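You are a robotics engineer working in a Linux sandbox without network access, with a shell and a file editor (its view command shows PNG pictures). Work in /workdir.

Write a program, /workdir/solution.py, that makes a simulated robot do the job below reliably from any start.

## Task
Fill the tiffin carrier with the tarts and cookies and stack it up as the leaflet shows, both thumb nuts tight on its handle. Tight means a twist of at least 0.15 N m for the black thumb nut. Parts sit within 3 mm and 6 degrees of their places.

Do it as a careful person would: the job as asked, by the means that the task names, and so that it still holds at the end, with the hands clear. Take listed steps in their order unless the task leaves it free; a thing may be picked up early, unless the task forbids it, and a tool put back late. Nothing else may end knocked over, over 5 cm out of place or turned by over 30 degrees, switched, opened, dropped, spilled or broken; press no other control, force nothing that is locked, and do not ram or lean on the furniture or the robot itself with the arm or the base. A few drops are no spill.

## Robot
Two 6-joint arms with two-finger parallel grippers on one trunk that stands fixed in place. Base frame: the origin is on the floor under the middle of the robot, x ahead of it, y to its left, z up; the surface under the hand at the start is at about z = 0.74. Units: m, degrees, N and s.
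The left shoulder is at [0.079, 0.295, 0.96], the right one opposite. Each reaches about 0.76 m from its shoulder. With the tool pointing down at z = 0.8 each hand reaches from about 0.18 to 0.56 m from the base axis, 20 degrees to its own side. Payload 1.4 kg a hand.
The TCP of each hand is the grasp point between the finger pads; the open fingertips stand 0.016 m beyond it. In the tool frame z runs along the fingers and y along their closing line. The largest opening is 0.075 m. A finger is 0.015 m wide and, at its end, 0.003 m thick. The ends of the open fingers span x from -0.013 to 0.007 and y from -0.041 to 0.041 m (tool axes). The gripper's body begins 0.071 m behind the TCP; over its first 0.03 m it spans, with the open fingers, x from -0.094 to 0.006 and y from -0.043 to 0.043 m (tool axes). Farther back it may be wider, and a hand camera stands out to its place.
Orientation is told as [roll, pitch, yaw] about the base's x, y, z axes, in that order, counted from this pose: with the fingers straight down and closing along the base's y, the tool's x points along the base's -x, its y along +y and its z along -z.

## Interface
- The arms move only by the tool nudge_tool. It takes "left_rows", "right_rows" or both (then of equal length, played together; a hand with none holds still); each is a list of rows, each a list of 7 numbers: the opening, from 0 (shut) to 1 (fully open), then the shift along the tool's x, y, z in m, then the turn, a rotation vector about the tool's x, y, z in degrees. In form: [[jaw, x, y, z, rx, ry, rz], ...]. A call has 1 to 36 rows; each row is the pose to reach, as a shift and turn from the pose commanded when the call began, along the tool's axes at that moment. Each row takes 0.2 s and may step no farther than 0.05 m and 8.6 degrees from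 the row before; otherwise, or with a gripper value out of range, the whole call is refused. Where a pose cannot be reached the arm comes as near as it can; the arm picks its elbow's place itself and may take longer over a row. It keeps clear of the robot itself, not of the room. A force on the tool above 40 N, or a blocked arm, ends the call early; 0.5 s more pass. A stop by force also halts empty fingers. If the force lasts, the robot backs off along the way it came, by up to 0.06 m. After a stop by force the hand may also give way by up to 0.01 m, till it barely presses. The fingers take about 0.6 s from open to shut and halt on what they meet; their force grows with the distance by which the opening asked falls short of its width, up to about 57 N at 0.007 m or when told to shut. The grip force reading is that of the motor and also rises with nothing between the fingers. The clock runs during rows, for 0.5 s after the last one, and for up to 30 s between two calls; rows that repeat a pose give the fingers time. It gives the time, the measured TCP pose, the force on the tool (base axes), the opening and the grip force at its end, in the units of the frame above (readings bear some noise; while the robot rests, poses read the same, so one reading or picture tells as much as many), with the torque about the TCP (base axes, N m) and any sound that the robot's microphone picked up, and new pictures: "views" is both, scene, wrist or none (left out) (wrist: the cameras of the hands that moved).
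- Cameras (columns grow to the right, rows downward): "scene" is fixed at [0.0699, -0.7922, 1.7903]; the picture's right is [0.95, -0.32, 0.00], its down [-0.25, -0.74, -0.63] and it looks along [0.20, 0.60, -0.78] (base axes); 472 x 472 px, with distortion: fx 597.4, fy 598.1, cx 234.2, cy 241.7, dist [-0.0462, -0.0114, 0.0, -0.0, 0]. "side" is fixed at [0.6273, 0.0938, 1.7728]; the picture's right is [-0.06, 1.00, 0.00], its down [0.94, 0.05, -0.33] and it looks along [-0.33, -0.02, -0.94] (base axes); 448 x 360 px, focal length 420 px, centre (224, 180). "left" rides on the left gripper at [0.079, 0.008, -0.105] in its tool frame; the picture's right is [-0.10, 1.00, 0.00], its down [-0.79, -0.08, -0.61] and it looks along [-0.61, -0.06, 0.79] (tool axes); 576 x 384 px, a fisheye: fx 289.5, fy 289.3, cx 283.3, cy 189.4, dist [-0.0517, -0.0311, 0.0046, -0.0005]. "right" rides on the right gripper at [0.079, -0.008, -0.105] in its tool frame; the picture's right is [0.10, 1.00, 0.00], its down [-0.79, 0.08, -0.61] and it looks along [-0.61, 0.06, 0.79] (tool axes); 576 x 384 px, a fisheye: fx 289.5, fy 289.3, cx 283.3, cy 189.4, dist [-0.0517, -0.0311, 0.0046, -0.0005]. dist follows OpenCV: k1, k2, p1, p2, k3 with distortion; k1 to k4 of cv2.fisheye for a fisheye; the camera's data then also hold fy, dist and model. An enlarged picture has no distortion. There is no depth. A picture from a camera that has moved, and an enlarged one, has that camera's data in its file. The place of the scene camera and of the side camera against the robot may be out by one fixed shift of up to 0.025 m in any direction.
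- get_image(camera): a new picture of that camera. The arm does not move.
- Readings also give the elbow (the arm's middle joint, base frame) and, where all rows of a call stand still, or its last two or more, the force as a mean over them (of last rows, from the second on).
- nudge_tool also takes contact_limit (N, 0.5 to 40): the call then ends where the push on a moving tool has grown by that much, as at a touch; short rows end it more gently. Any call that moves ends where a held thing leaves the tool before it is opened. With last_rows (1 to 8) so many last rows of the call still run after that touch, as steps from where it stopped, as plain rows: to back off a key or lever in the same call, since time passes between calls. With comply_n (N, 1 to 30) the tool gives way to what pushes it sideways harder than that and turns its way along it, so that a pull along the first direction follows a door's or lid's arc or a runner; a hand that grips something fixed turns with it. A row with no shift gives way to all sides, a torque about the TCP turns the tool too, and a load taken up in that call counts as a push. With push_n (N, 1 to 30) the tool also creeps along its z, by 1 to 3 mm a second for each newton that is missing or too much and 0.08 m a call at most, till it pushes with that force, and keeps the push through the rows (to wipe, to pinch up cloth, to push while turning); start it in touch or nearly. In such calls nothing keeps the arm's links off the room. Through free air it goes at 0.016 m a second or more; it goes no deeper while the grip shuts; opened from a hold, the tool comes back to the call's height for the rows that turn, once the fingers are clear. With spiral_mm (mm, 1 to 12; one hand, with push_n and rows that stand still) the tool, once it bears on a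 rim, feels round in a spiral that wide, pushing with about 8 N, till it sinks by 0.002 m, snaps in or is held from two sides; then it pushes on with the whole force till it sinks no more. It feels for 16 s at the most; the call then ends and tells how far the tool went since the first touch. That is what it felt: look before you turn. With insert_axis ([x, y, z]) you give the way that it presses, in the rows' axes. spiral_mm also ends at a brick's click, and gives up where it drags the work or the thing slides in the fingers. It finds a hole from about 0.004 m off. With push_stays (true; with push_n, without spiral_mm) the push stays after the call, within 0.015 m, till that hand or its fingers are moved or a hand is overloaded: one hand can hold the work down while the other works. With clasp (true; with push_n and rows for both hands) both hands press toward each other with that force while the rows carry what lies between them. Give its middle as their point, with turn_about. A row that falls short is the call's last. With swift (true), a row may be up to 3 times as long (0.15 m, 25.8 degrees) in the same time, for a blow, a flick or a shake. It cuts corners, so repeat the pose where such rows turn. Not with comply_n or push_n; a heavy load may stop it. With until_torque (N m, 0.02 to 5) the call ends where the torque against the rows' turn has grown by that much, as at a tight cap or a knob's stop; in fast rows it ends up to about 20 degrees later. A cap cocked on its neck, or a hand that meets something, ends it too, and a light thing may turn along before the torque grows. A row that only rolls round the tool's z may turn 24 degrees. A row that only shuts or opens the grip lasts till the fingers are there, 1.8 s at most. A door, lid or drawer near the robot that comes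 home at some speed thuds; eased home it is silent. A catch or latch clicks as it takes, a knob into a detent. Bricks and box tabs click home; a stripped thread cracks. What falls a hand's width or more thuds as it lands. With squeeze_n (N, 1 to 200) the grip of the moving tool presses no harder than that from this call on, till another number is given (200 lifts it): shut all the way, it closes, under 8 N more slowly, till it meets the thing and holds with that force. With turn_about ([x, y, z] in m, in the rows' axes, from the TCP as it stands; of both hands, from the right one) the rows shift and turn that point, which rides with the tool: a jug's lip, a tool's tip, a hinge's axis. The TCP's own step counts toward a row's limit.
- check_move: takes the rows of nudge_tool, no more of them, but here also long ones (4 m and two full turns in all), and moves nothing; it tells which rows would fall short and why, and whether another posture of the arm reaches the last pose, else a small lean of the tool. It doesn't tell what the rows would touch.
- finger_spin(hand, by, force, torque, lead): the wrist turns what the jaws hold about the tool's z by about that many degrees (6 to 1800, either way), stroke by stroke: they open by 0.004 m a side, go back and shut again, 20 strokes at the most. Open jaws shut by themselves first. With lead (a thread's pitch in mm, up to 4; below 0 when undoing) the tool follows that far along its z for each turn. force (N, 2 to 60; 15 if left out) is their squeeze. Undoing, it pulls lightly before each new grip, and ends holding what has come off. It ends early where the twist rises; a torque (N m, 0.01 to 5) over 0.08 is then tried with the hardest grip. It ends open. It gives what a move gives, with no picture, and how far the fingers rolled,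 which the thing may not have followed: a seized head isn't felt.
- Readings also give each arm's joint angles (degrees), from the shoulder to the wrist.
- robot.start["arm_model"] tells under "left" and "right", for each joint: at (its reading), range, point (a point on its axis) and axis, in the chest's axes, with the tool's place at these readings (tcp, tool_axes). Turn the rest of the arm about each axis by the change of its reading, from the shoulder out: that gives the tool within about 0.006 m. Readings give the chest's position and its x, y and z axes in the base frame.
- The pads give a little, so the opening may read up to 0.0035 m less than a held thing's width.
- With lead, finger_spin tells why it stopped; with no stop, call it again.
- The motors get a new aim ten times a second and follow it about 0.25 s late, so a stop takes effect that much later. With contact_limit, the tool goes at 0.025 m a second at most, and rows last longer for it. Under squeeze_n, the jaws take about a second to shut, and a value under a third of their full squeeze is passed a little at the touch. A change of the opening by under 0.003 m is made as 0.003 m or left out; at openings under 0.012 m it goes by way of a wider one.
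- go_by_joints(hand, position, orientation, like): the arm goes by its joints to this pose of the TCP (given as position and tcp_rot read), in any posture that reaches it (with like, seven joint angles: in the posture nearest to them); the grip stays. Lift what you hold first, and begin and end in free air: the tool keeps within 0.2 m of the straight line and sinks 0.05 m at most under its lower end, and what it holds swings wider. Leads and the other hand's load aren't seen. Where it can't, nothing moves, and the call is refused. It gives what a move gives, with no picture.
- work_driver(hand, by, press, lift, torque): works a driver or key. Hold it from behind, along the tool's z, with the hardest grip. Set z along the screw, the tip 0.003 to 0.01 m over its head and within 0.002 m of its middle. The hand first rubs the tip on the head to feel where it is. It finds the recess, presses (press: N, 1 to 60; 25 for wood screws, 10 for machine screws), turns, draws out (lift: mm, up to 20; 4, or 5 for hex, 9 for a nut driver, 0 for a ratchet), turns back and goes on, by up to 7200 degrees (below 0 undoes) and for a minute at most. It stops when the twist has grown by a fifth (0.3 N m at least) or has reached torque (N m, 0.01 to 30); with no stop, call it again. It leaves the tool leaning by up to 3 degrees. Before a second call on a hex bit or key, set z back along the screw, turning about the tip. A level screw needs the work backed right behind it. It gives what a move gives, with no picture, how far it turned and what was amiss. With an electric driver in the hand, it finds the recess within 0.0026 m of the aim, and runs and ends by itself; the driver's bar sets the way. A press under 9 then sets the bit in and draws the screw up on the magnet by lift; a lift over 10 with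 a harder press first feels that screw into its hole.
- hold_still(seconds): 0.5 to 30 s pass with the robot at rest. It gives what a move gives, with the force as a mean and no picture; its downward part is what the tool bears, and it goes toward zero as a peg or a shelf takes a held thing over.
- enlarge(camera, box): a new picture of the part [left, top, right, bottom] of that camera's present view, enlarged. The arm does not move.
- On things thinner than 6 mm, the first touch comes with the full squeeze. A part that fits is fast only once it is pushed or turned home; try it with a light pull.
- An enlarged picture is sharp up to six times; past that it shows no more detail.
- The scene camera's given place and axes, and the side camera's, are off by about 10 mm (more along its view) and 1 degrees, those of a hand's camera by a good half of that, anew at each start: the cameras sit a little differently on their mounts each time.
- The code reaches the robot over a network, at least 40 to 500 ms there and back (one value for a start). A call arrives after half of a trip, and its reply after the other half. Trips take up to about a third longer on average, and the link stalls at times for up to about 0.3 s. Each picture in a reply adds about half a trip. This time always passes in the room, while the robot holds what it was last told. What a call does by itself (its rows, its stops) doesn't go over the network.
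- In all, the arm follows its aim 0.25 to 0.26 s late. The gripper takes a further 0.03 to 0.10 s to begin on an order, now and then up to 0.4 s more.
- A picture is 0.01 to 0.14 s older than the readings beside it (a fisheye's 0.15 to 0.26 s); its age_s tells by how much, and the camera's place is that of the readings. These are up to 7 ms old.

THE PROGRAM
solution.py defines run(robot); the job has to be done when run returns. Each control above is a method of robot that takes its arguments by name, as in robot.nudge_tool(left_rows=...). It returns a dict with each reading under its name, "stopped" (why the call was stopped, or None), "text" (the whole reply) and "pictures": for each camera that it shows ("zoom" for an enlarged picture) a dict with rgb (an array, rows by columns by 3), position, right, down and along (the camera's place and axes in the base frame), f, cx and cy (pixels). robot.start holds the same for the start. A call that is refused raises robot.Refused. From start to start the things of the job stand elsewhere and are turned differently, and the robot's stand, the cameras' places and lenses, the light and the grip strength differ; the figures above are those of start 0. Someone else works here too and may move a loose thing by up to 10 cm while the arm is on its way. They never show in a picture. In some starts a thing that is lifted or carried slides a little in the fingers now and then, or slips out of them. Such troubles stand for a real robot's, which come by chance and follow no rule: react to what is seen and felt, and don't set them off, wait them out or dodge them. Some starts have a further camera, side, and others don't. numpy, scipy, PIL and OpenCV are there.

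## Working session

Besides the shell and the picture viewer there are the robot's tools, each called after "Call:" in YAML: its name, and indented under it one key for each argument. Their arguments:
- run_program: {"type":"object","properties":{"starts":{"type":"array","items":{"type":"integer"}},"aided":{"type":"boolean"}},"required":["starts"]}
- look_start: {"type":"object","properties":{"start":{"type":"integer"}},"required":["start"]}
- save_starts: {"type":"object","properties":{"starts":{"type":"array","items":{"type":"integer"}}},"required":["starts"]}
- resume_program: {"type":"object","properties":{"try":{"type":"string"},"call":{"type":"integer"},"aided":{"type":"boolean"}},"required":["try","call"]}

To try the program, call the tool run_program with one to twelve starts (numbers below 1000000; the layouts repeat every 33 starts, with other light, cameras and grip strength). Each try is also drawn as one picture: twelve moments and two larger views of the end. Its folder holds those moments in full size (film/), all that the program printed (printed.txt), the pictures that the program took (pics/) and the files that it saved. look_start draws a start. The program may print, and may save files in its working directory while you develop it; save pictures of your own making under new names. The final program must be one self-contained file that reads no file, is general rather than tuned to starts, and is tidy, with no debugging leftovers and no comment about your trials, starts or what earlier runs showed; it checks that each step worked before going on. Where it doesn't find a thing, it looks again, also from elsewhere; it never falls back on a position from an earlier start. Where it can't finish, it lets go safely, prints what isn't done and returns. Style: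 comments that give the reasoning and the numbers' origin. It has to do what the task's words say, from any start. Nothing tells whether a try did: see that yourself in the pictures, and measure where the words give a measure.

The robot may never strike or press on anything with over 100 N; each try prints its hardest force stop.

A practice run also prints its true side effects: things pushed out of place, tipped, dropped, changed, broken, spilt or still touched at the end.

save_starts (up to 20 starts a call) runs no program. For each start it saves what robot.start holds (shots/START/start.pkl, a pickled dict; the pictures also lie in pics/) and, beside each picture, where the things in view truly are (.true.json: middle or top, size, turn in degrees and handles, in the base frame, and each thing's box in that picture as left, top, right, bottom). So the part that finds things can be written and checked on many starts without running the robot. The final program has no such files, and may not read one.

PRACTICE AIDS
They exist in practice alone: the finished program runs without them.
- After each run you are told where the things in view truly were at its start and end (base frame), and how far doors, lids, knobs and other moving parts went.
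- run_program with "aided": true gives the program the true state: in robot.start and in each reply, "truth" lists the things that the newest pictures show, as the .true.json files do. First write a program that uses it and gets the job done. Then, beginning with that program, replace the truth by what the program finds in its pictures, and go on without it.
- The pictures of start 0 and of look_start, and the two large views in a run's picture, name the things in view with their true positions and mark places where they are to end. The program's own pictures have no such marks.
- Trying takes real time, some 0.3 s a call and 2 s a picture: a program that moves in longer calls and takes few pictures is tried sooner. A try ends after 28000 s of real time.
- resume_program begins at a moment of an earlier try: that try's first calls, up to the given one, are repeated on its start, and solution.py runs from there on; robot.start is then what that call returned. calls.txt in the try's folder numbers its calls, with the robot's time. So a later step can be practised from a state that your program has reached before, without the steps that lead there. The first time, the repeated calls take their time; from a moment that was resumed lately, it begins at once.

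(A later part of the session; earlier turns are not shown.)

```bash
cd /workdir && sed -n '/^def good_views/,/^def resting/p' src/f_find.py
```

```text
def good_views(thing, views, most=14):
    corners = thing.corners()
    shown = [(sees_well(v, corners).mean() / norm(v.eye - thing.middle), v) for v in views if sees_well(v, corners).mean() > 0.4]
    return [v for _, v in sorted(shown, key=lambda s: -s[0])[:most]]


def standing(name, kind, xy, views, yaws=range(0, 180, 15), shape=None, reach=4 * MM):
    """The part that stands on the table near xy, turned the way that suits its edges best, and its score."""
    steps = grid(span(reach, 2 * MM), span(reach, 2 * MM), [0], [0], [0], span(7.5, 2.5))
    best = Thing(name, kind, flat([*xy, TABLE]), shape), 0.0
    for yaw in yaws:
        thing = Thing(name, kind, flat([*xy, TABLE], yaw), shape)
        for d, score in search(thing.T, thing.outlines(good_views(thing, views, 4)), pos(thing.T), steps, 1.2 * MM, keep=1):
            if score > best[1]:
                best = thing.at(nudged(thing.T, d)), score
    return best


def share(views, height, test):
    """For each cell, the share of the views in which its tint at this height passes the test."""
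    points = ground(height)
    seen = np.array([sees_well(v, points) for v in views])
    return (np.array([test(tint_at(v, points)) for v in views]) & seen).sum(0) / np.maximum(seen.sum(0), 1).astype(np.float32)


def disc(radius):
    return cv2.getStructuringElement(cv2.MORPH_ELLIPSE, (2 * round(radius / CELL) + 1,) * 2)


def is_grey(tint):
    """The bare table, in light or shade, and steel."""
    return (norm(tint[..., :2]) < 0.09) & (tint[..., 2] > -0.55)


def is_wood(tint):
    return (tint[..., 0] > 0.12) & (tint[..., 1] < -0.6 * tint[..., 0]) & (tint[..., 1] > -2 * tint[..., 0])


def find_handles(views, eye_scores, free):
    """The handle has two eyes 132 mm apart and, between them and 50 mm up, a grip of brown wood."""
    brown = share(views, 50 * MM, lambda tint: tint[..., 0] > 0.1)
    brown = cv2.blur(cv2.morphologyEx(brown, cv2.MORPH_TOPHAT, disc(20 * MM)), (5, 5))  # wide stretches of wood drop out
    eye_scores = cv2.dilate(eye_scores, disc(CELL))
    yaws = np.arange(0, 180, 3)
    slides = np.round(np.c_[np.cos(np.radians(yaws)), np.sin(np.radians(yaws))] * ROD_X / CELL).astype(int)
    best, yaw_at = np.zeros((2, *brown.shape))
    for yaw, d in zip(yaws, slides):
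        both = np.roll(eye_scores, d, (0, 1)) * np.roll(eye_scores, -d, (0, 1))
        best, yaw_at = np.maximum(best, both), np.where(both > best, yaw, yaw_at)
    return [standing("handle", "handle", xy, views, [yaw_at[cell_of(xy)]])
            for xy, _ in peaks(np.sqrt(best) * brown * free, 20 * MM, 0.1)[:12]]


def top_tint(views, xy):
    return tint_of(views, np.r_[ring(xy, 9 * MM, 14 * MM), ring(xy, 4 * MM, 14 * MM, 8)])


def footprint(things, grow):
    mask = np.zeros(GROUND.shape[:2], np.uint8)
    for thing in things:
        cv2.fillConvexPoly(mask, cv2.convexHull(np.stack(cell_of(thing.balls())[::-1], -1).astype(np.int32)), 1)
    return cv2.dilate(mask, disc(grow)) > 0


def find_things(views, wanted, known=()):
    """The parts that these aligned views show on the table: the wanted large ones, and all small ones."""
    scores = joint_scores(views, DRUMS)
    for family in scores:
        scores[family][footprint(known, 3 * MM)] = 0
    things = [standing(name, "lid" if name == "lid" else "tier", xy, views)[0]
              for name, xy in coloured_parts(views, scores, 0.3).items() if name in wanted]
    # The true base and handle score about 0.48, their best look-alikes about 0.3.
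    if "base" in wanted:
        steel = cv2.blur(share(views, BASE_HEIGHT, is_grey), (30, 30)) > 0.8
        places = peaks(scores["disc"] * steel * ~footprint(things, 0), 50 * MM, 0.2)[:6]
        things += best_of([standing("base", "base", xy, views) for xy, _ in places], 0.36)
    if "handle" in wanted:
        things += best_of(find_handles(views, scores["eye"], ~footprint([*things, *known], 0)), 0.36)
    # A small part stands by itself on the table or the board, unlike a print on a carton or a label.
    floor = share(views, 0, lambda tint: is_grey(tint) | is_wood(tint))
    solid = np.concatenate([t.balls() for t in (*things, *known)] + [np.zeros((1, 4))])
    reached = np.min([norm(GROUND - view.arm.kin.waist[:2]) for view in views], 0) < 0.76
    for xy, score in peaks(scores["small"] * reached, 22 * MM, 0.48):
        tint = top_tint(views, xy)
        around = ring(xy, 26 * MM, 0)
        around = around[around[:, 0] >= min(BEAM_FACE + 0.02, xy[0])]  # the table ends about under the beam
        alone = floor[cell_of(around)].mean() > 0.5 and (norm(solid[:, :2] - xy) - solid[:, 3]).min() > 8 * MM
        if tint is not None and alone and not is_grey(tint):
            misfit, name = min((norm((tint - TINTS[n]) * [1, 1, 0.25]), n) for n in (*PASTRIES, "nut"))
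            things.append(Thing(name, "nut" if name == "nut" else "pastry", flat([*xy, TABLE + (0 if name == "nut" else 3 * MM)])))
            things[-1].doubt = misfit + max(0.65 - score, 0)
    return things


def find_again(carrier, top, views):
    """The carrier, stacked up to top, at its last place or as far from it as a person would move it."""
    near = norm(GROUND - pos(carrier.T)[:2]) < 0.15
    score = joint_scores(views, {"carrier": [(56, 2, round(top / MM))]})["carrier"] * near
    places = [pos(carrier.T)[:2]] + [xy for xy, _ in peaks(score, 30 * MM, 0.2)[:3]]
    return best_of([standing("base", "base", xy, views, shape=carrier.shape) for xy in places], 0.3)


def best_of(scored, least):
    return [thing for thing, score in sorted(scored, key=lambda s: -s[1])[:1] if score > least]


def columns(mask, height, ball):
    """Balls over the top and the sides of a prism with this footprint."""
    step = round(1.5 * ball / CELL)
    inner = cv2.erode(mask.astype(np.uint8), disc(ball))
    side = GROUND[(inner > cv2.erode(inner, disc(CELL)))][::2]
    rows = [np.c_[xy, np.full((len(xy), 2), [TABLE + z, ball])]
            for xy, z in [(GROUND[::step, ::step][inner[::step, ::step] > 0], height - ball)]
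            + [(side, z) for z in np.arange(height - ball, 0, -1.5 * ball)]]
    return np.concatenate(rows)


def find_clutter(views, things):
    """Balls that fill the board and whatever else stands about, and the cells where the table is bare."""
    own = footprint(things, 12 * MM)
    wood = cv2.morphologyEx((share(views, BOARD_HEIGHT, is_wood) > 0.5).astype(np.uint8), cv2.MORPH_OPEN, disc(25 * MM))
    pieces, labels = cv2.connectedComponents(wood)
    board = np.zeros_like(wood)
    for label in range(1, pieces):
        cells = np.argwhere(labels == label)
        if norm(GROUND[tuple(cells.T)].mean(0) - np.mean([pos(t.T)[:2] for t in things if t.kind == "pastry"], 0)) < 0.2:
            cv2.fillConvexPoly(board, cv2.boxPoints(cv2.minAreaRect(cells[:, ::-1].astype(np.float32))).round().astype(np.int32), 1)
    open_table = ~footprint(things, 30 * MM) & (GROUND[..., 0] > 0.27)  # nearer, the views may show the robot's dark stand

    def dark(tint):
        mask = (tint[..., 2] < -0.55) & (tint[..., 0] < 0.03) & open_table
        return cv2.morphologyEx(mask.astype(np.uint8), cv2.MORPH_CLOSE, disc(45 * MM)) > 0

    # The only tall thing among the parts is the dark printer. Its edges, where they are found, bound it better than its colour.
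    tall = cv2.morphologyEx(((share(views, 40 * MM, dark) > 0.7) & ~own).astype(np.uint8), cv2.MORPH_OPEN, disc(25 * MM)) > 0
    dim = share(views, 60 * MM, lambda tint: (tint[..., 2] < -0.3) & (tint[..., 0] < 0.05)) * (GROUND[..., 0] > 0.27)
    places = [xy for xy, _ in peaks(cv2.blur(dim, (55, 55)), 0.07, 0.2)[:4]]
    for printer in best_of([standing("printer", "printer", xy, views, [0], reach=40 * MM) for xy in places], 0.5):
        tall = tall & ~footprint([printer], 40 * MM) | footprint([printer], 2 * MM)
    # Between the parts' own places there is surely table, and neither its edge nor the leaflet.
    between = np.zeros_like(wood)
    cv2.fillConvexPoly(between, cv2.convexHull(np.argwhere(own)[:, ::-1].astype(np.int32)), 1)
    bare = (between > 0) & (board == 0) & (cv2.dilate(tall.astype(np.uint8), disc(20 * MM)) == 0)
    return np.r_[columns(board, BOARD_HEIGHT, 4 * MM), columns(tall, 72 * MM, 6 * MM)], board > 0, bare


def resting(thing, floor):
```

```bash
cd /workdir && for s in 33 34 35 41 51 59; do echo "== $s"; awk '/===== start_nut/{f=1} /===== run_down|===== recover/{f=0} f' runs/039_start$s/log.txt | grep "pick nut\|misses\|  nut \|in hand" | sed 's/ carrier.*//; s/pick nut at/pick/; s/in hand/H/; s/misses/M/' | awk '{$1=$1};1' | awk '{ if ($1=="H") print "H",$2,$3,$4; else print }' | tr '\n' ';' | cut -c1-1500; echo; done
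```

```text
== 33
678 pick 568.0 -84.0 740.0 lean 0 right cost 0.9 yaw 15 tilt 20 -> 405.6 -8.5 857.1 lean 1 yaw 59 tilt 20;681 pick 567.2 -83.0 743.8 lean 0 right cost 0.5 yaw 15 tilt 20 -> 405.6 -8.5 857.1 lean 1 yaw 59 tilt 20;H -1.7 0.0 -1.1;H -2.3 0.3 -0.2;H -2.2 0.5 -0.3;M -0.6 -0.8 2.6;H -2.0 0.6 -0.2;M 0.1 -0.7 3.2;H -1.7 0.4 -0.5;M 0.2 0.8 -6.6;nut right 117.59;707 pick 254.0 58.0 740.0 lean 0 left cost 0.9 yaw -60 tilt 10 -> 442.4 116.7 857.2 lean 0 yaw -16 tilt 10;710 pick 254.5 54.3 742.1 lean 1 left cost 0.6 yaw -60 tilt 10 -> 442.4 116.7 857.2 lean 0 yaw -16 tilt 10;H -0.5 1.0 0.3;H -1.1 0.2 0.9;H -1.5 0.2 1.4;M 0.2 0.3 1.3;H -1.2 -0.1 1.6;M -0.2 -2.1 -5.0;nut left 117.37;

== 34
623 pick 256.0 124.0 740.0 lean 0 left cost 0.6 yaw -60 tilt 10 -> 420.8 165.0 855.3 lean 1 yaw -7 tilt 11;625 pick 256.8 118.8 739.8 lean 2 left cost 0.6 yaw -60 tilt 12 -> 420.8 165.0 855.3 lean 1 yaw -7 tilt 11;H 0.6 -1.1 -0.5;H 0.2 -0.4 0.4;H 0.0 -0.1 0.5;M -0.2 0.1 2.9;H 0.3 -0.3 0.9;M -0.1 -1.2 -6.5;nut left 116.07;645 pick 172.0 112.0 740.0 lean 0 left cost 3.2 yaw -15 tilt -30 -> 405.8 34.3 855.8 lean 0 yaw -141 tilt -30;647 pick 168.5 108.1 741.1 lean 3 left cost 3.1 yaw -16 tilt -32 -> 405.8 34.3 855.8 lean 0 yaw -141 tilt -30;H 1.3 -0.5 0.5;H -0.7 -1.9 0.5;H -1.0 -1.8 0.6;M 0.8 0.3 1.1;H -1.2 -1.6 1.2;M 0.0 0.1 -7.9;nut right 116.40;

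== 35
579 pick 641.0 18.1 740.0 lean 0 right cost 1.4 yaw 30 tilt 47 -> 510.5 13.9 857.5 lean 1 yaw 42 tilt 47;583 pick 637.0 18.6 744.7 lean 2 right cost 1.0 yaw 30 tilt 45 -> 510.5 13.9 857.5 lean 1 yaw 42 tilt 47;H -0.0 1.1 3.3;H 2.3 0.3 -0.4;H 2.9 0.6 -1.7;M -0.6 1.2 3.2;H 3.7 0.3 -3.2;M -0.3 1.8 2.5;H 4.2 0.3 -3.4;M -0.1 -0.1 4.2;H 3.6 0.5 -2.6;M 3.2 -4.6 -3.0;nut right 118.00;654 pick 312.0 -154.0 740.0 lean 0 right cost 0.7 yaw 45 tilt 30 -> 509.4 15.7 855.2 lean 0 yaw 41 tilt 30;656 pick 311.5 -153.4 743.2 lean 0 right cost 0.7 yaw 45 tilt 30 -> 509.4 15.7 855.2 lean 0 yaw 41 tilt 30;H 2.1 0.9 -1.0;H 2.2 0.9 -1.3;H 2.0 0.6 -1.4;M 0.3 -1.2 3.5;H 2.3 0.5 -1.0;M 0.8 -0.6 4.1;H 2.5 0.7 -1.1;M 0.2 -0.9 5.1;H 1.6 1.1 -0.9;M 2.6 -3.7 0.5;H 1.8 1.0 -0.7;M -0.9 1.7 -2.2;H 1.8 1.1 -0.4;M 0.4 -1.0 3.6;H 1.7 0.8 -0.5;M -0.5 -1.2 7.8;H 1.6 1.1 -0.5;M 1.3 -3.3 0.4;H 1.8 0.9 -0.5;M -0.3 1.5 -1.1;H 1.7 1.1 0.0;M -0.1 0.0 1.4;H 2.0 0.8 -0.7;M -0.5 1.2 -7.5;nut right 117.32;701 pick 700.0 56.0 740.0 lean 0 left cost 27.9 yaw -35 tilt 55 -> 517.1 147.3 855.6 lean 0 yaw -23 tilt 55;752 pick 702.0 56.0 740.0 lean 0 left cost 28.0 yaw -35 tilt 55 -> 517.6 147.2 855.9 lean 0 yaw -23 tilt 55;802 pick 698.0 58.0 740.0 lean 0 left cost 15.1 yaw -35 tilt 53 -> 517.4 146.9 856.0 lean 0 yaw -23 tilt 53;853 pick 700.0 56.0 740.0 lean 0 left cost 27.9 yaw -35 tilt 55 -> 517.5 147.4 856.0 lean 0 yaw -23 tilt 55;904 pick 702.0 54.0 740.0 lean 0 left cost 28.0 yaw -35 tilt 55 -> 517.3 147.1 855.3 lean 0 yaw

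== 41
1056 pick 286.0 -92.0 740.0 lean 0 left cost 0.6 yaw -60 tilt 20 -> 541.6 108.2 856.6 lean 1 yaw -2 tilt 20;1058 pick 284.6 -93.3 746.5 lean 1 left cost 0.5 yaw -60 tilt 21 -> 541.6 108.2 856.6 lean 1 yaw -17 tilt 20;H -0.8 -0.2 -1.1;H 0.3 0.3 -1.3;H -0.3 0.1 -0.8;M -1.5 -0.8 5.0;H -0.3 0.3 -0.8;M -0.5 -0.2 3.2;H -0.2 0.0 -1.0;M -0.1 -0.4 -9.2;nut left 116.46;1081 pick 284.0 142.0 740.0 lean 0 right cost 0.9 yaw 60 tilt 30 -> 537.5 -22.9 858.0 lean 0 yaw 43 tilt 30;1085 pick 281.9 144.4 746.1 lean 4 right cost 0.5 yaw 60 tilt 26 -> 537.5 -22.9 858.0 lean 0 yaw 43 tilt 30;H 1.5 1.0 -0.7;H 1.6 0.8 -0.7;H 1.2 0.8 -0.7;M 1.3 0.8 0.3;H 1.3 0.9 -1.3;M -0.1 0.4 1.3;H 1.2 1.0 -0.5;M 0.7 0.1 -8.4;nut right 117.32;

== 51
654 pick 284.4 -11.7 740.0 lean 0 left cost 0.8 yaw -60 tilt 10 -> 466.2 58.0 856.3 lean 0 yaw 1 tilt 10;656 pick 284.8 -15.5 742.7 lean 1 left cost 0.6 yaw -60 tilt 20 -> 466.2 58.0 856.3 lean 0 yaw -14 tilt 20;H 0.0 0.4 -0.8;H 0.3 0.8 -0.9;H 0.8 0.4 -1.3;M 0.6 0.1 3.5;H 1.1 0.3 -1.1;M -0.2 -0.1 -8.8;nut left 116.51;676 pick 561.8 47.7 740.0 lean 0 left cost 1.7 yaw -60 tilt 30 -> 468.7 -72.9 857.3 lean 0 yaw -74 tilt 30;678 pick 561.0 46.1 744.7 lean 1 left cost 1.6 yaw -75 tilt 31 -> 468.7 -72.9 857.3 lean 0 yaw -74 tilt 30;H 2.8 0.4 2.3;H 1.8 0.5 3.2;H 1.3 0.4 3.5;M -1.0 0.4 4.5;H 1.0 0.2 3.9;M -0.5 -0.5 6.2;H 1.1 0.5 3.7;M -1.1 -1.2 -0.0;H 1.7 0.5 3.3;M 1.9 1.0 0.3;H 1.2 0.1 3.8;M -0.8 0.2 5.4;H 1.4 0.5 3.4;M -1.5 0.5 -7.9;nut right 117.56;

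== 59
955 pick 260.0 -92.0 740.0 lean 0 left cost 0.5 yaw -75 tilt 20 -> 527.0 163.5 855.8 lean 0 yaw 0 tilt 20;957 pick 259.0 -91.9 745.8 lean 1 left cost 0.6 yaw -75 tilt 20 -> 527.0 163.5 855.8 lean 0 yaw -15 tilt 20;H 0.7 0.7 1.3;H 0.1 0.3 1.0;H 0.3 0.5 0.7;M 1.1 0.4 2.7;H 0.2 0.4 0.9;M -0.3 0.4 3.0;H 0.1 0.1 1.2;M -0.1 -0.2 -8.8;nut left 116.86;979 pick 270.0 88.0 740.0 lean 0 right cost 1.0 yaw 75 tilt 30 -> 527.8 32.7 856.3 lean 0 yaw 45 tilt 30;982 pick 271.6 92.3 746.1 lean 1 right cost 0.6 yaw 75 tilt 31 -> 527.8 32.7 856.3 lean 0 yaw 45 tilt 30;H 0.8 -1.5 -0.1;H 0.9 -0.9 -0.2;H 0.7 -0.9 0.2;M 0.8 -0.5 8.6;H 0.6 -0.9 0.3;M -0.5 0.5 -0.5;H 0.9 -1.0 0.4;M -0.9 1.2 -7.4;nut right 116.94;
```

```bash
cd /workdir && cat build.sh && wc -l src/* && cat src/a_geom.py src/b_shapes.py src/c_view.py
```

```text
#!/bin/bash
# build.sh [dev files...]: solution.py = src/*.py + the given development files
cd /workdir; cat src/*.py "$@" > solution.py; python -c "import ast;ast.parse(open('/workdir/solution.py').read())"
   124 src/a_geom.py
   215 src/b_shapes.py
   245 src/c_view.py
   199 src/d_arm.py
    89 src/e_grasp.py
   434 src/f_find.py
   148 src/g_room.py
    92 src/h_plan.py
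   186 src/i_hand.py
   147 src/j_job.py
   194 src/k_nuts.py
    96 src/l_run.py
  2169 total
import math
from functools import partial

import cv2
import numpy as np
from scipy.spatial import ConvexHull
from scipy.spatial.transform import Rotation

# ---------------------------------------------------------------------------------------------
# Poses. A pose is a 4 x 4 matrix; lengths are in metres and angles in degrees.
# ---------------------------------------------------------------------------------------------
MM = 1e-3
UP = np.array([0.0, 0.0, 1.0])
TABLE = 0.74  # height of the table, as the task gives it
BEAM_FACE, BEAM_LEVELS = 0.162, (0.8, 0.847)  # the beam that carries the arms, as its own cameras show it
TOOL_DOWN = np.diag([-1.0, 1.0, -1.0, 1.0])  # the tool at roll = pitch = yaw = 0


class Failed(Exception):
    """A step could not be done."""


class Lost(Failed):
    """A part is not where it was believed to be."""


def turn(x=0.0, y=0.0, z=0.0):
    """The pose that turns by this rotation vector."""
    T = np.eye(4)
    T[:3, :3] = cv2.Rodrigues(np.radians([x, y, z]))[0]
    return T


def shift(x=0.0, y=0.0, z=0.0):
    T = np.eye(4)
    T[:3, 3] = x, y, z
    return T


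def inv(T):
    return np.linalg.inv(T)


def apply(T, points):
    return np.asarray(points) @ T[:3, :3].T + T[:3, 3]


def pos(T):
    return T[:3, 3].copy()


def norm(v):
    return np.linalg.norm(v, axis=-1)


def dot(a, b):
    return (a * b).sum(-1)


def unit(v):
    return v / (np.linalg.norm(v, axis=-1, keepdims=True) + 1e-12)


def wrap(angle, period=360.0):
    return (angle + period / 2) % period - period / 2


def heading(v):
    return math.degrees(math.atan2(v[1], v[0]))


def lean(T):
    """How far a pose's z axis is from straight up."""
    return math.degrees(math.acos(np.clip(T[2, 2], -1, 1)))


def nudged(T, d):
    """T shifted by d[:3] and turned about its own origin by d[3:], both along the outer axes."""
    out = turn(*d[3:]) @ T
    out[:3, 3] = T[:3, 3] + d[:3]
    return out


def gap(T0, T1):
    """The six numbers d for which nudged(T0, d) is T1."""
    rotation = Rotation.from_matrix(T1[:3, :3] @ T0[:3, :3].T)
    return np.r_[pos(T1) - pos(T0), rotation.as_rotvec(degrees=True)]


def raised(T, height):
    return shift(z=height) @ T


def lifted(T, height):
    """Tool poses (one or many) raised by height; by the robot's beam they come forward, too, out from under it."""
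    T = raised(T, height)
    T[..., 0, 3] += np.clip(BEAM_FACE + 0.033 - T[..., 0, 3], 0, 0.6 * height)
    return T


def flat(point, yaw=0.0):
    return shift(*point) @ turn(z=yaw)


def levelled(T):
    """T set upright, with its place and its yaw kept."""
    return flat(pos(T), heading(T[:3, 0]))


def tool(point, yaw, tilt=0.0, roll=0.0):
    """A tool pose; tilt swings the fingers from straight down toward the direction yaw."""
    return flat(point, yaw) @ turn(y=-tilt) @ turn(x=roll) @ TOOL_DOWN


def grid(*axes):
    return np.stack(np.meshgrid(*axes, indexing="ij"), -1).reshape(-1, len(axes))


def span(half, step):
    """Evenly spaced values from -half to half, zero among them."""
    n = int(round(half / step))
    return np.arange(-n, n + 1) * step


# ---------------------------------------------------------------------------------------------
# Shapes. All sizes were measured in enlarged pictures of the parts and are written in mm.
# A part's origin is the middle of its underside; its x axis runs through its two eyes.
# ---------------------------------------------------------------------------------------------
class Round:
    """A turned solid with the outline [(radius, z), ...]; bore makes it a tube."""

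    def __init__(self, outline, bore=0.0, marks=(), rims=True):
        self.r, self.z = np.array(outline, float).T * MM
        self.bore = bore * MM
        self.circles = list(marks) + (list(outline) if rims else [])
        if bore:
            self.circles.append((bore, outline[-1][1]))

    def edges(self, eye):
        found = []
        for r, z in self.circles:
            a = np.linspace(0, 2 * np.pi, max(16, int(r * 4)), endpoint=False)
            c, s = np.cos(a), np.sin(a)
            found.append((np.c_[r * c, r * s, z + 0 * a] * MM, np.c_[-s, c, 0 * a]))
        for r0, r1, z0, z1 in zip(self.r, self.r[1:], self.z, self.z[1:]):
            # A cone's outline is the pair of lines whose tangent planes hold the eye.
            cosine = (r0 + (r1 - r0) * (eye[2] - z0) / (z1 - z0)) / math.hypot(*eye[:2])
            if abs(cosine) < 1 and z1 - z0 > 2 * MM:
                for a in math.atan2(eye[1], eye[0]) + np.array([-1, 1]) * math.acos(cosine):
                    c, s = math.cos(a), math.sin(a)
                    found.append(line([r0 * c, r0 * s, z0], [r1 * c, r1 * s, z1]))
        return found

    def holds(self, points, skin):
        r, z = np.hypot(points[..., 0], points[..., 1]), points[..., 2]
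        inside = (z > self.z[0] + skin) & (z < self.z[-1] - skin) & (r < np.interp(z, self.z, self.r) - skin)
        return inside & (r > self.bore + skin) if self.bore else inside

    def balls(self):
        """Rows of x, y, z, radius: small balls that fill the solid's surface."""
        ball = min(1.5 * MM if self.bore else 3 * MM, self.r.min(), (self.z[-1] - self.z[0]) / 2)
        rows = []
        for z in np.linspace(self.z[0] + ball, self.z[-1] - ball, 2 + int((self.z[-1] - self.z[0]) / (5 * MM))):
            r = np.interp(z, self.z, self.r) - ball
            lid = not self.bore and z > self.z[-1] - ball * 1.01
            for radius in np.arange(r, -1e-9, -7 * MM) if lid else [r]:
                a = np.linspace(0, 2 * np.pi, 1 + int(radius * 1.4 / MM), endpoint=False)
                rows.append(np.c_[radius * np.cos(a), radius * np.sin(a), z + 0 * a])
        centres = np.concatenate(rows)
        return np.c_[centres, np.full(len(centres), ball)]


class Block:
    def __init__(self, x, y, z, drawn=(0, 1, 2)):
        self.low, self.high = np.sort(np.array([x, y, z], float) * MM).T
        self.drawn = drawn  # the axes along which its edges show

    def edges(self, eye):
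        found = []
        for axis in self.drawn:
            for corner in grid(*[[self.low[k]] if k == axis else [self.low[k], self.high[k]] for k in range(3)]):
                found.append(line(corner, np.where(np.arange(3) == axis, self.high, corner)))
        return found

    def holds(self, points, skin):
        return ((points > self.low + skin) & (points < self.high - skin)).all(-1)

    def balls(self):
        ball = min(3 * MM, (self.high - self.low).min() / 2)
        centres = grid(*[np.linspace(a + ball, b - ball, 1 + math.ceil((b - a - 2 * ball) / (5 * MM) - 1e-6))
                         for a, b in zip(self.low, self.high)])
        return np.c_[centres, np.full(len(centres), ball)]


class Placed:
    """A solid set at the pose T."""

    def __init__(self, solid, T):
        self.solid, self.T, self.back = solid, T, inv(T)

    def edges(self, eye):
        return [(apply(self.T, X), along @ self.T[:3, :3].T) for X, along in self.solid.edges(apply(self.back, eye))]

    def holds(self, points, skin):
        return self.solid.holds(apply(self.back, points), skin)

    def balls(self):
        return moved_balls(self.T, self.solid.balls())


def moved_balls(T, balls):
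    return np.c_[apply(T, balls[:, :3]), balls[:, 3]]


def line(a, b):
    """Points about 1.5 mm apart between a and b, and the direction at each."""
    a, b = np.array(a, float), np.array(b, float)
    n = max(1, round(norm(b - a) / (1.5 * MM)))
    return a + ((np.arange(n) + 0.5) / n)[:, None] * (b - a), np.tile(unit(b - a), (n, 1))


class Shape:
    def __init__(self, *solids):
        self.solids = solids
        balls = [s.balls() for s in solids]
        self.bounds = [((b[:, 2] - b[:, 3]).min(), (b[:, 2] + b[:, 3]).max()) for b in balls]
        self.balls = np.concatenate(balls)
        self.low = (self.balls[:, :3] - self.balls[:, 3:]).min(0)
        self.high = (self.balls[:, :3] + self.balls[:, 3:]).max(0)
        self.middle = (self.low + self.high) / 2
        self.radius = (norm(self.balls[:, :3] - self.middle) + self.balls[:, 3]).max()

    def edges(self, eye):
        found = [e for s in self.solids for e in s.edges(eye)]
        return np.concatenate([e[0] for e in found]), np.concatenate([e[1] for e in found])

    def hides(self, points, eye):
        """Which of the points the shape hides from the eye (all in the shape's frame)."""
        way = unit(eye - points)
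        with np.errstate(divide="ignore", invalid="ignore"):
            t = (np.stack([self.low, self.high])[:, None] - points) / way
        first, last = np.maximum(t.min(0).max(1), 0.0), t.max(0).min(1)
        hidden = np.zeros(len(points), bool)
        near = np.flatnonzero(last > first)
        if len(near):
            # Short steps where the ray sets out, so that an edge is hidden by its own solid.
            steps = np.r_[0.7, 1.4, np.arange(2.5, (last - first)[near].max() / MM + 1, 1.6)] * MM
            P = points[near, None] + (first[near, None] + steps)[..., None] * way[near, None]
            for solid, (low, high) in zip(self.solids, self.bounds):
                ray, step = np.nonzero((P[..., 2] > low) & (P[..., 2] < high) & ~hidden[near, None])
                hidden[near[ray[solid.holds(P[ray, step], 0.12 * MM)]]] = True
        return hidden


ROD_X, ROD_TOP = 66 * MM, 126 * MM
BASE_HEIGHT, TIER_HEIGHT, TIER_FLOOR = 8 * MM, 30 * MM, 4 * MM
BOARD_HEIGHT = 8 * MM
SIDES = (-1, 1)


def at_rods(solid):
    return [Placed(solid, shift(ROD_X * s)) for s in SIDES]


def eyes(z0, z1):
    return at_rods(Round([(9, z0), (9, z1)], bore=3.6))


SHAPES = {
    "base": Shape(Round([(56, 0), (56, 8)]),
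                  *[Block((55 * s, 75 * s), (-10, 10), (0, 7), drawn=(0, 1)) for s in SIDES],
                  *at_rods(Round([(3, 7), (3, 124.6), (2, 126)], marks=[(3, 111.5)]))),
    "tier": Shape(Round([(56, 0), (56, 29.8)], bore=53, marks=[(56, 27), (53, 4)]),
                  Round([(54, 0), (54, 4)], rims=False),
                  Block((-53, 53), (-1.5, 1.5), (3, 13), drawn=(0,)),
                  Block((-1.5, 1.5), (-53, 53), (3, 13), drawn=(1,)), *eyes(21, 28.5)),
    "lid": Shape(Round([(56, 0), (56, 4)]), Round([(4, 3), (4, 15)], rims=False),
                 Round([(9.8, 14.4), (9.8, 24.5), (7, 28)]), *eyes(0, 7.5)),
    "handle": Shape(*[Block((26.5 * s, 58 * s), (-6.8, 6.8), (0, 3), drawn=(0,)) for s in SIDES],
                    *[Block((26.5 * s, 28.8 * s), (-6.8, 6.8), (0, 55.5), drawn=(1, 2)) for s in SIDES],
                    Placed(Round([(7.5, -26), (9, -10), (9, 10), (7.5, 26)], rims=False), shift(z=49.5 * MM) @ turn(y=90)),
                    *eyes(0, 5.5)),
    "nut": Shape(Round([(8, 0), (8, 6.5)]), Round([(11.85, 6), (11.85, 17)], bore=3.2)),
    "pastry": Shape(Round([(13, 0), (14.9, 13.6), (13.1, 18.1), (8.4, 20.1)])),
    # The label printer is no part of the job, but it stands among the pastries. Its label sticks out in front.
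    "printer": Shape(Block((-54, 54), (-60, 60), (0, 72)), Block((-88, -54), (-33, 33), (68, 72), drawn=())),
}

# The outline of one finger as its camera sees it: x, distance from the pad's face, z (tool axes).
FINGER_CORNERS = np.array([[5.7, 0, 13.5], [-4.7, 0, 13.2], [-17.8, 0.1, -1.3], [-48, 2.2, -34.5],
                           [5.8, 2.7, 14.3], [5.8, 7.7, -12.9], [5.8, 18.9, -39.7]]) * MM
FINGER_EDGES = ((0, 1), (1, 2), (2, 3), (4, 5), (5, 6), (0, 4))
# The finger in slices: z, its front and its thickness there. Its back is at x = 6 throughout.
FINGER_SLICES = ((16.3, -6, 2.8), (-10.4, -30, 7.7), (-35, -53, 18.2), (-50, -94, 22), (-72, -95, 28))
TIP = np.array([0.0, 0.0, 16 * MM])  # the middle between the fingertips
CAMERA = np.array([0.079, 0.0, -0.105])
OPEN = 0.075
FAR = 0.02  # more room than this is as good as any


class Gripper:
    """The hand at one opening, as convex pieces in the tool frame."""
    known = {}

    @classmethod
    def at(cls, opening):
        key = round(opening / MM)
        if key not in cls.known:
            cls.known[key] = cls(key)
        return cls.known[key]

    def __init__(self, opening_mm):
        half = opening_mm / 2
        pieces = [[(x, s * (half + y), z) for z, front, thick in pair for x in (front, 6) for y in (0, thick)]
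                  for s in SIDES for pair in zip(FINGER_SLICES, FINGER_SLICES[1:])]
        pieces.append(grid((-95, 6), (-47, 47), (-105, -68)))  # the racks that drive the fingers
        ring = np.radians(np.arange(0, 360, 45))
        pieces.append([(-44 + 33 * math.cos(a), 33 * math.sin(a), z) for a in ring for z in (-100, -230)])  # motors
        self.seen = [np.array(p, float) * MM for p in pieces[:-1]]
        pieces.append(grid((-20, 80), (-14, 14), (-127, -112)))  # the camera's stick
        pieces.append([(87 + x, y, -119 + z) for x, z in ((19, 0), (0, 19), (-19, 0), (0, -19)) for y in (-22, 22)])
        self.corners = np.concatenate([np.array(p, float) * MM for p in pieces])
        faces = [np.unique(ConvexHull(np.array(p, float) * MM).equations.round(6), axis=0) for p in pieces]
        self.faces = np.concatenate(faces).astype(np.float32)
        self.middle, self.half = (self.corners.max(0) + self.corners.min(0)) / 2, np.ptp(self.corners, axis=0) / 2
        self.first_face = np.cumsum([0] + [len(f) for f in faces[:-1]])

    def clearance(self, T, balls):
        """The least distance, up to FAR, of the hand at pose T from the balls; it errs on the small side."""
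        P = (balls[:, :3] - T[:3, 3]) @ T[:3, :3]
        near = (abs(P - self.middle) < self.half + FAR + balls[:, 3:]).all(1)
        outside = P[near].astype(np.float32) @ self.faces[:, :3].T + self.faces[:, 3]
        return (np.maximum.reduceat(outside, self.first_face, axis=1).min(1) - balls[near, 3]).min(initial=FAR)

    def lowest(self, T):
        """How low the hand may come at T, allowing for its tilt being off by 1.7 degrees."""
        return (T[..., 2, :3] @ self.corners.T - 0.03 * norm(self.corners - TIP)).min(-1) + T[..., 2, 3]


# ---------------------------------------------------------------------------------------------
# Pictures, and fitting shapes to their edges.
# ---------------------------------------------------------------------------------------------
def reported_camera(picture):
    T = shift(*picture["position"])
    axes = np.array([picture["right"], picture["down"], picture["along"]], float).T
    T[:3, :3] = Rotation.from_matrix(axes).as_matrix()
    return T


class View:
    """A picture of a hand's camera (plain fisheye or enlarged) with the camera's pose T."""

    def __init__(self, picture, T):
        self.rgb, self.T = np.asarray(picture["rgb"]), T
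        self.f = np.array([picture["f"], picture.get("fy", picture["f"])])
        self.centre = np.array([picture["cx"], picture["cy"]]) - 0.5  # pixel middles at whole numbers
        self.dist = picture["dist"] if picture.get("model") == "fisheye" else None
        self.size = np.array(self.rgb.shape[1::-1])
        # On a log scale an edge is as strong in shade as in light.
        self.log = np.log(self.rgb.astype(np.float32) + 14)
        self.blocked = np.zeros(self.rgb.shape[:2], np.uint8)
        self.edge_maps = {}

    @property
    def eye(self):
        return self.T[:3, 3]

    def bend(self, angle):
        t, k = np.minimum(angle, 1.35) ** 2, self.dist
        return 1 + t * (k[0] + t * (k[1] + t * (k[2] + t * k[3])))

    def project(self, points):
        v = (np.asarray(points) - self.eye) @ self.T[:3, :3]
        if self.dist is None:
            return v[..., :2] / np.maximum(v[..., 2:], 1e-4) * self.f + self.centre
        out = np.hypot(v[..., :1], v[..., 1:2]) + 1e-12
        angle = np.arctan2(out, v[..., 2:])
        return v[..., :2] / out * angle * self.bend(angle) * self.f + self.centre

    def rays(self, pixels):
        x = (np.asarray(pixels, float) - self.centre) / self.f
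        if self.dist is None:
            v = unit(np.concatenate([x, np.ones_like(x[..., :1])], -1))
        else:
            angle = out = norm(x)[..., None] + 1e-12
            for _ in range(15):
                angle = out / self.bend(angle)
            v = np.concatenate([x / out * np.sin(angle), np.cos(angle)], -1)
        return v @ self.T[:3, :3].T

    def on_level(self, pixels, z):
        way = self.rays(pixels)
        return self.eye + way * (z - self.eye[2]) / np.minimum(way[..., 2:], -1e-3)

    def shows(self, points, margin=3):
        """Which points are inside the picture and not behind the hand or the robot's beam."""
        u, way = self.project(points), self.eye - points
        ok = ((u > margin) & (u < self.size - 1 - margin)).all(-1)
        ok &= way @ self.T[:3, 2] < -0.5 * norm(way)  # the lens's rim is smeared
        for z in BEAM_LEVELS:
            ok &= (self.eye[2] < z) | (points[..., 2] > z) | (way[..., 0] * (z - points[..., 2]) > way[..., 2] * (BEAM_FACE - points[..., 0]))
        u = np.where(ok[..., None], u, 0).astype(int)
        return ok & (self.blocked[u[..., 1], u[..., 0]] == 0)

    def block(self, corners, grow=2):
        """Mark a convex thing as hiding what is behind it."""
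        t = np.linspace(0, 0.5, 3)[:, None, None, None]
        P = (corners[:, None] * t + corners[None] * (1 - t)).reshape(-1, 3)
        outline = cv2.convexHull(np.clip(self.project(P), -4000, 4000).astype(np.int32))
        cv2.fillConvexPoly(self.blocked, outline, 1)
        cv2.polylines(self.blocked, [outline], True, 1, 2 * grow + 1)

    def sample(self, image, pixels):
        u = np.asarray(pixels, np.float32).reshape(len(pixels), -1, 2)
        out = cv2.remap(image, u[..., 0], u[..., 1], cv2.INTER_LINEAR, borderMode=cv2.BORDER_REPLICATE)
        return out.reshape(pixels.shape[:-1] + image.shape[2:])

    def pixel_motion(self, points):
        """How each point's pixel moves per metre along x, y and z: N x 2 x 3."""
        u = self.project(points)
        return np.stack([(self.project(points + d) - u) / 1e-5 for d in np.eye(3) * 1e-5], -1)

    def edge_map(self, blur):
        """For 8 directions across an edge, how clearly (0 to 255) each pixel lies on such an edge."""
        blur = round(max(1.0, blur) * 2) / 2
        if blur not in self.edge_maps:
            smooth = cv2.GaussianBlur(self.log, (0, 0), blur)
            gx, gy = (cv2.Sobel(smooth, -1, *d) * (blur * 2.5 / 8) for d in ((1, 0), (0, 1)))
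            xx, xy, yy = (gx * gx).sum(2), (gx * gy).sum(2), (gy * gy).sum(2)
            maps = []
            for a in np.arange(8) * np.pi / 8:
                c, s = math.cos(a), math.sin(a)
                across = np.maximum(xx * c * c + 2 * xy * c * s + yy * s * s, 0)
                along = np.maximum(xx + yy - across, 0)
                step = np.maximum(np.sqrt(across) - np.sqrt(along), 0)
                maps.append((255 * step / (step + 0.12) + 0.5).astype(np.uint8))
            self.edge_maps[blur] = np.array(maps)
        return self.edge_maps[blur]

    def find_edges(self, pixels, normals, reach):
        """From each pixel, the distance along its normal to the likeliest edge, and how clear that is."""
        step = np.maximum(reach / 10, 0.5)[:, None]
        k = np.arange(-12, 13)
        tangents = normals[:, ::-1] * [1, -1]
        line_ = pixels[:, None] + (k * step)[..., None] * normals[:, None]
        profile = np.mean([self.sample(self.log, line_ + o * tangents[:, None]) for o in (-2, -1, 0, 1, 2)], 0)
        rise = norm(profile[:, 2:] - profile[:, :-2])
        inner = rise[:, 1:-1]
        clear = inner / (inner + 0.08) * ((inner > rise[:, :-2]) & (inner >= rise[:, 2:]))
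        best = (clear * np.exp(-2 * (k[2:-2] * step / reach[:, None]) ** 2)).argmax(1)
        rows = np.arange(len(pixels))
        a, b, c = rise[rows, best], rise[rows, best + 1], rise[rows, best + 2]
        between = np.clip(0.5 * (a - c) / np.minimum(a - 2 * b + c, -1e-6), -0.5, 0.5)
        return (k[2:-2][best] + between) * step[:, 0], np.clip(clear[rows, best] * 1.5 - 0.3, 0, 1)


class Thing:
    def __init__(self, name, kind, T, shape=None):
        self.name, self.kind, self.T = name, kind, T
        self.shape = shape or SHAPES[kind]
        self.doubt = 0.0  # how unlike its name it looked from afar
        self.small = kind in ("pastry", "nut")
        self.examined = not self.small  # whether its name and its way up are known

    def at(self, T):
        return Thing(self.name, self.kind, T, self.shape)

    @property
    def middle(self):
        return apply(self.T, self.shape.middle)

    def balls(self):
        return moved_balls(self.T, self.shape.balls)

    def corners(self, grow=0.0):
        return apply(self.T, grid(*zip(self.shape.low - grow, self.shape.high + grow)))

    def outline(self, view, others=(), spacing=3.0):
        """The edge points that the view shows, with their directions, in the thing's own frame."""
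        eye = apply(inv(self.T), view.eye)
        X, along = self.shape.edges(eye)
        world = apply(self.T, X)
        keep = np.flatnonzero(view.shows(world))
        if len(keep):
            walked = np.cumsum(np.r_[0, np.minimum(norm(np.diff(view.project(world[keep]), axis=0)), spacing)])
            keep = keep[np.unique(walked // (spacing * 0.999), return_index=True)[1]]
            keep = keep[~self.shape.hides(X[keep], eye)]
        for other in others:
            keep = keep[~other.shape.hides(apply(inv(other.T), world[keep]), apply(inv(other.T), view.eye))]
        return X[keep], along[keep]

    def outlines(self, views, others=()):
        found = [(view, self.outline(view, others)) for view in views]
        return [(view, outline) for view, outline in found if len(outline[0]) >= 4]


def project_outline(view, T, outline, pivot):
    """Pixels, normals, pixels per metre, and the pixels' motion (N x 2 x 6) as the thing moves about pivot."""
    X = apply(T, outline[0])
    motion = view.pixel_motion(X)
    tangents = unit(np.einsum("nij,nj->ni", motion, outline[1] @ T[:3, :3].T))
    normals = tangents[:, ::-1] * [-1, 1]
    turning = np.cross((X - pivot)[:, None], motion) * math.radians(1)
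    scale = norm(np.einsum("nij,ni->nj", motion, normals))
    return view.project(X), normals, scale, np.concatenate([motion, turning], -1)


def edge_equations(view, T, outline, pivot, reach):
    """Weighted equations A d = b that pull an outline onto the edges within reach, and each point's support."""
    pixels, normals, scale, motion = project_outline(view, T, outline, pivot)
    reach_px = np.maximum(reach * scale, 1.5)
    offset, clear = view.find_edges(pixels, normals, reach_px)
    noise = 0.5 + 0.25 * MM * scale  # half a pixel, and a quarter mm for the shapes' sizes
    weight = np.sqrt(clear / (1 + (offset / (0.4 * reach_px)) ** 2)) / noise
    support = clear * np.exp(-0.5 * (offset / noise) ** 2)
    return np.einsum("ni,nij->nj", normals, motion) * weight[:, None], offset * weight, support


def search(T, outlines, pivot, steps, blur, keep=3):
    """Of the candidate moves (rows of six) about pivot, the few that put the outlines best on edges, with their scores."""
    total, count = np.zeros(len(steps), np.float32), 0
    for view, outline in outlines:
        few = slice(None, None, 1 + len(outline[0]) // 260)
        pixels, normals, scale, motion = project_outline(view, T, (outline[0][few], outline[1][few]), pivot)
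        maps = view.edge_map(blur * np.median(scale))
        direction = np.round(np.arctan2(normals[:, 1], normals[:, 0]) * 8 / np.pi).astype(int) % 8
        for i in range(0, len(steps), 1000):
            u = (steps[i:i + 1000] @ motion.reshape(-1, 6).T).reshape(-1, len(pixels), 2) + pixels + 0.5
            u = np.clip(u, 0, view.size - 1).astype(np.int32)
            total[i:i + 1000] += maps[direction, u[..., 1], u[..., 0]].sum(1) / 255
        count += len(pixels)
    best = []
    size = np.r_[1, 1, 1, [math.radians(0.05)] * 3]  # a degree moves a point 50 mm out by 0.9 mm
    while len(best) < keep and total.max() > 0:
        best.append((steps[total.argmax()], total.max() / count))
        total[norm((steps - best[-1][0]) * size) < 4 * blur] = 0
    return best


def moved(T, pivot, d):
    """T after the move d about the point pivot."""
    return shift(*(pivot + d[:3])) @ turn(*d[3:]) @ shift(*-pivot) @ T


def refine(T, outlines, prior, spread, middle, reaches):
    """Pull a pose onto the edges; prior and spread say where it is expected and how surely."""
    support = np.zeros(1)
    for reach in reaches:
        pivot = apply(T, middle)
        parts = [edge_equations(view, T, outline, pivot, reach * MM) for view, outline in outlines]
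        A, b, support = (np.concatenate(p) for p in zip(*parts))
        back = gap(T @ shift(*middle), prior @ shift(*middle))
        # Neighbouring points err alike, so four of them count as one.
        d = np.linalg.solve(A.T @ A / 4 + np.diag(1 / spread ** 2), A.T @ b / 4 + back / spread ** 2)
        T = moved(T, pivot, d)
    return T, float(support.mean())


def fit(thing, views, spread, others=(), steps=None, blur=0.7 * MM):
    """The thing's pose in these views and the share (0 to 1) of its outline that edges bear out.

    spread holds the expected errors of thing.T (three shifts, three turns); steps are the moves to try first.
    """
    spread, middle = np.array(spread, float), thing.shape.middle
    seen = thing.outlines(views, others)
    if sum(len(o[0]) for _, o in seen) < 16:
        return thing.T, 0.0
    starts = [np.zeros(6)] + ([] if steps is None else [d for d, _ in search(thing.T, seen, thing.middle, steps, blur)])
    tries = [refine(moved(thing.T, thing.middle, d), seen, thing.T, spread, middle, (2, 1.4, 1)) for d in starts]
    T = max(tries, key=lambda t: t[1])[0]
    seen = thing.at(T).outlines(views, others)
    if not seen:
        return thing.T, 0.0
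    return refine(T, seen, thing.T, spread, middle, (1.4, 1, 0.7, 0.7))


def steps_around(view, point, across, deep, step, yaw=0.0, yaw_step=1.5):
    """Candidate moves: fine across the line of sight, coarse along it, and turns about the vertical."""
    sight = unit(point - view.eye)
    right = unit(np.cross(sight, view.T[:3, 1]))
    g = grid(span(across, step), span(across, step), span(deep, 3 * step), span(yaw, yaw_step))
    return np.c_[g[:, :3] @ np.array([right, np.cross(sight, right), sight]), np.zeros((len(g), 2)), g[:, 3]]
```

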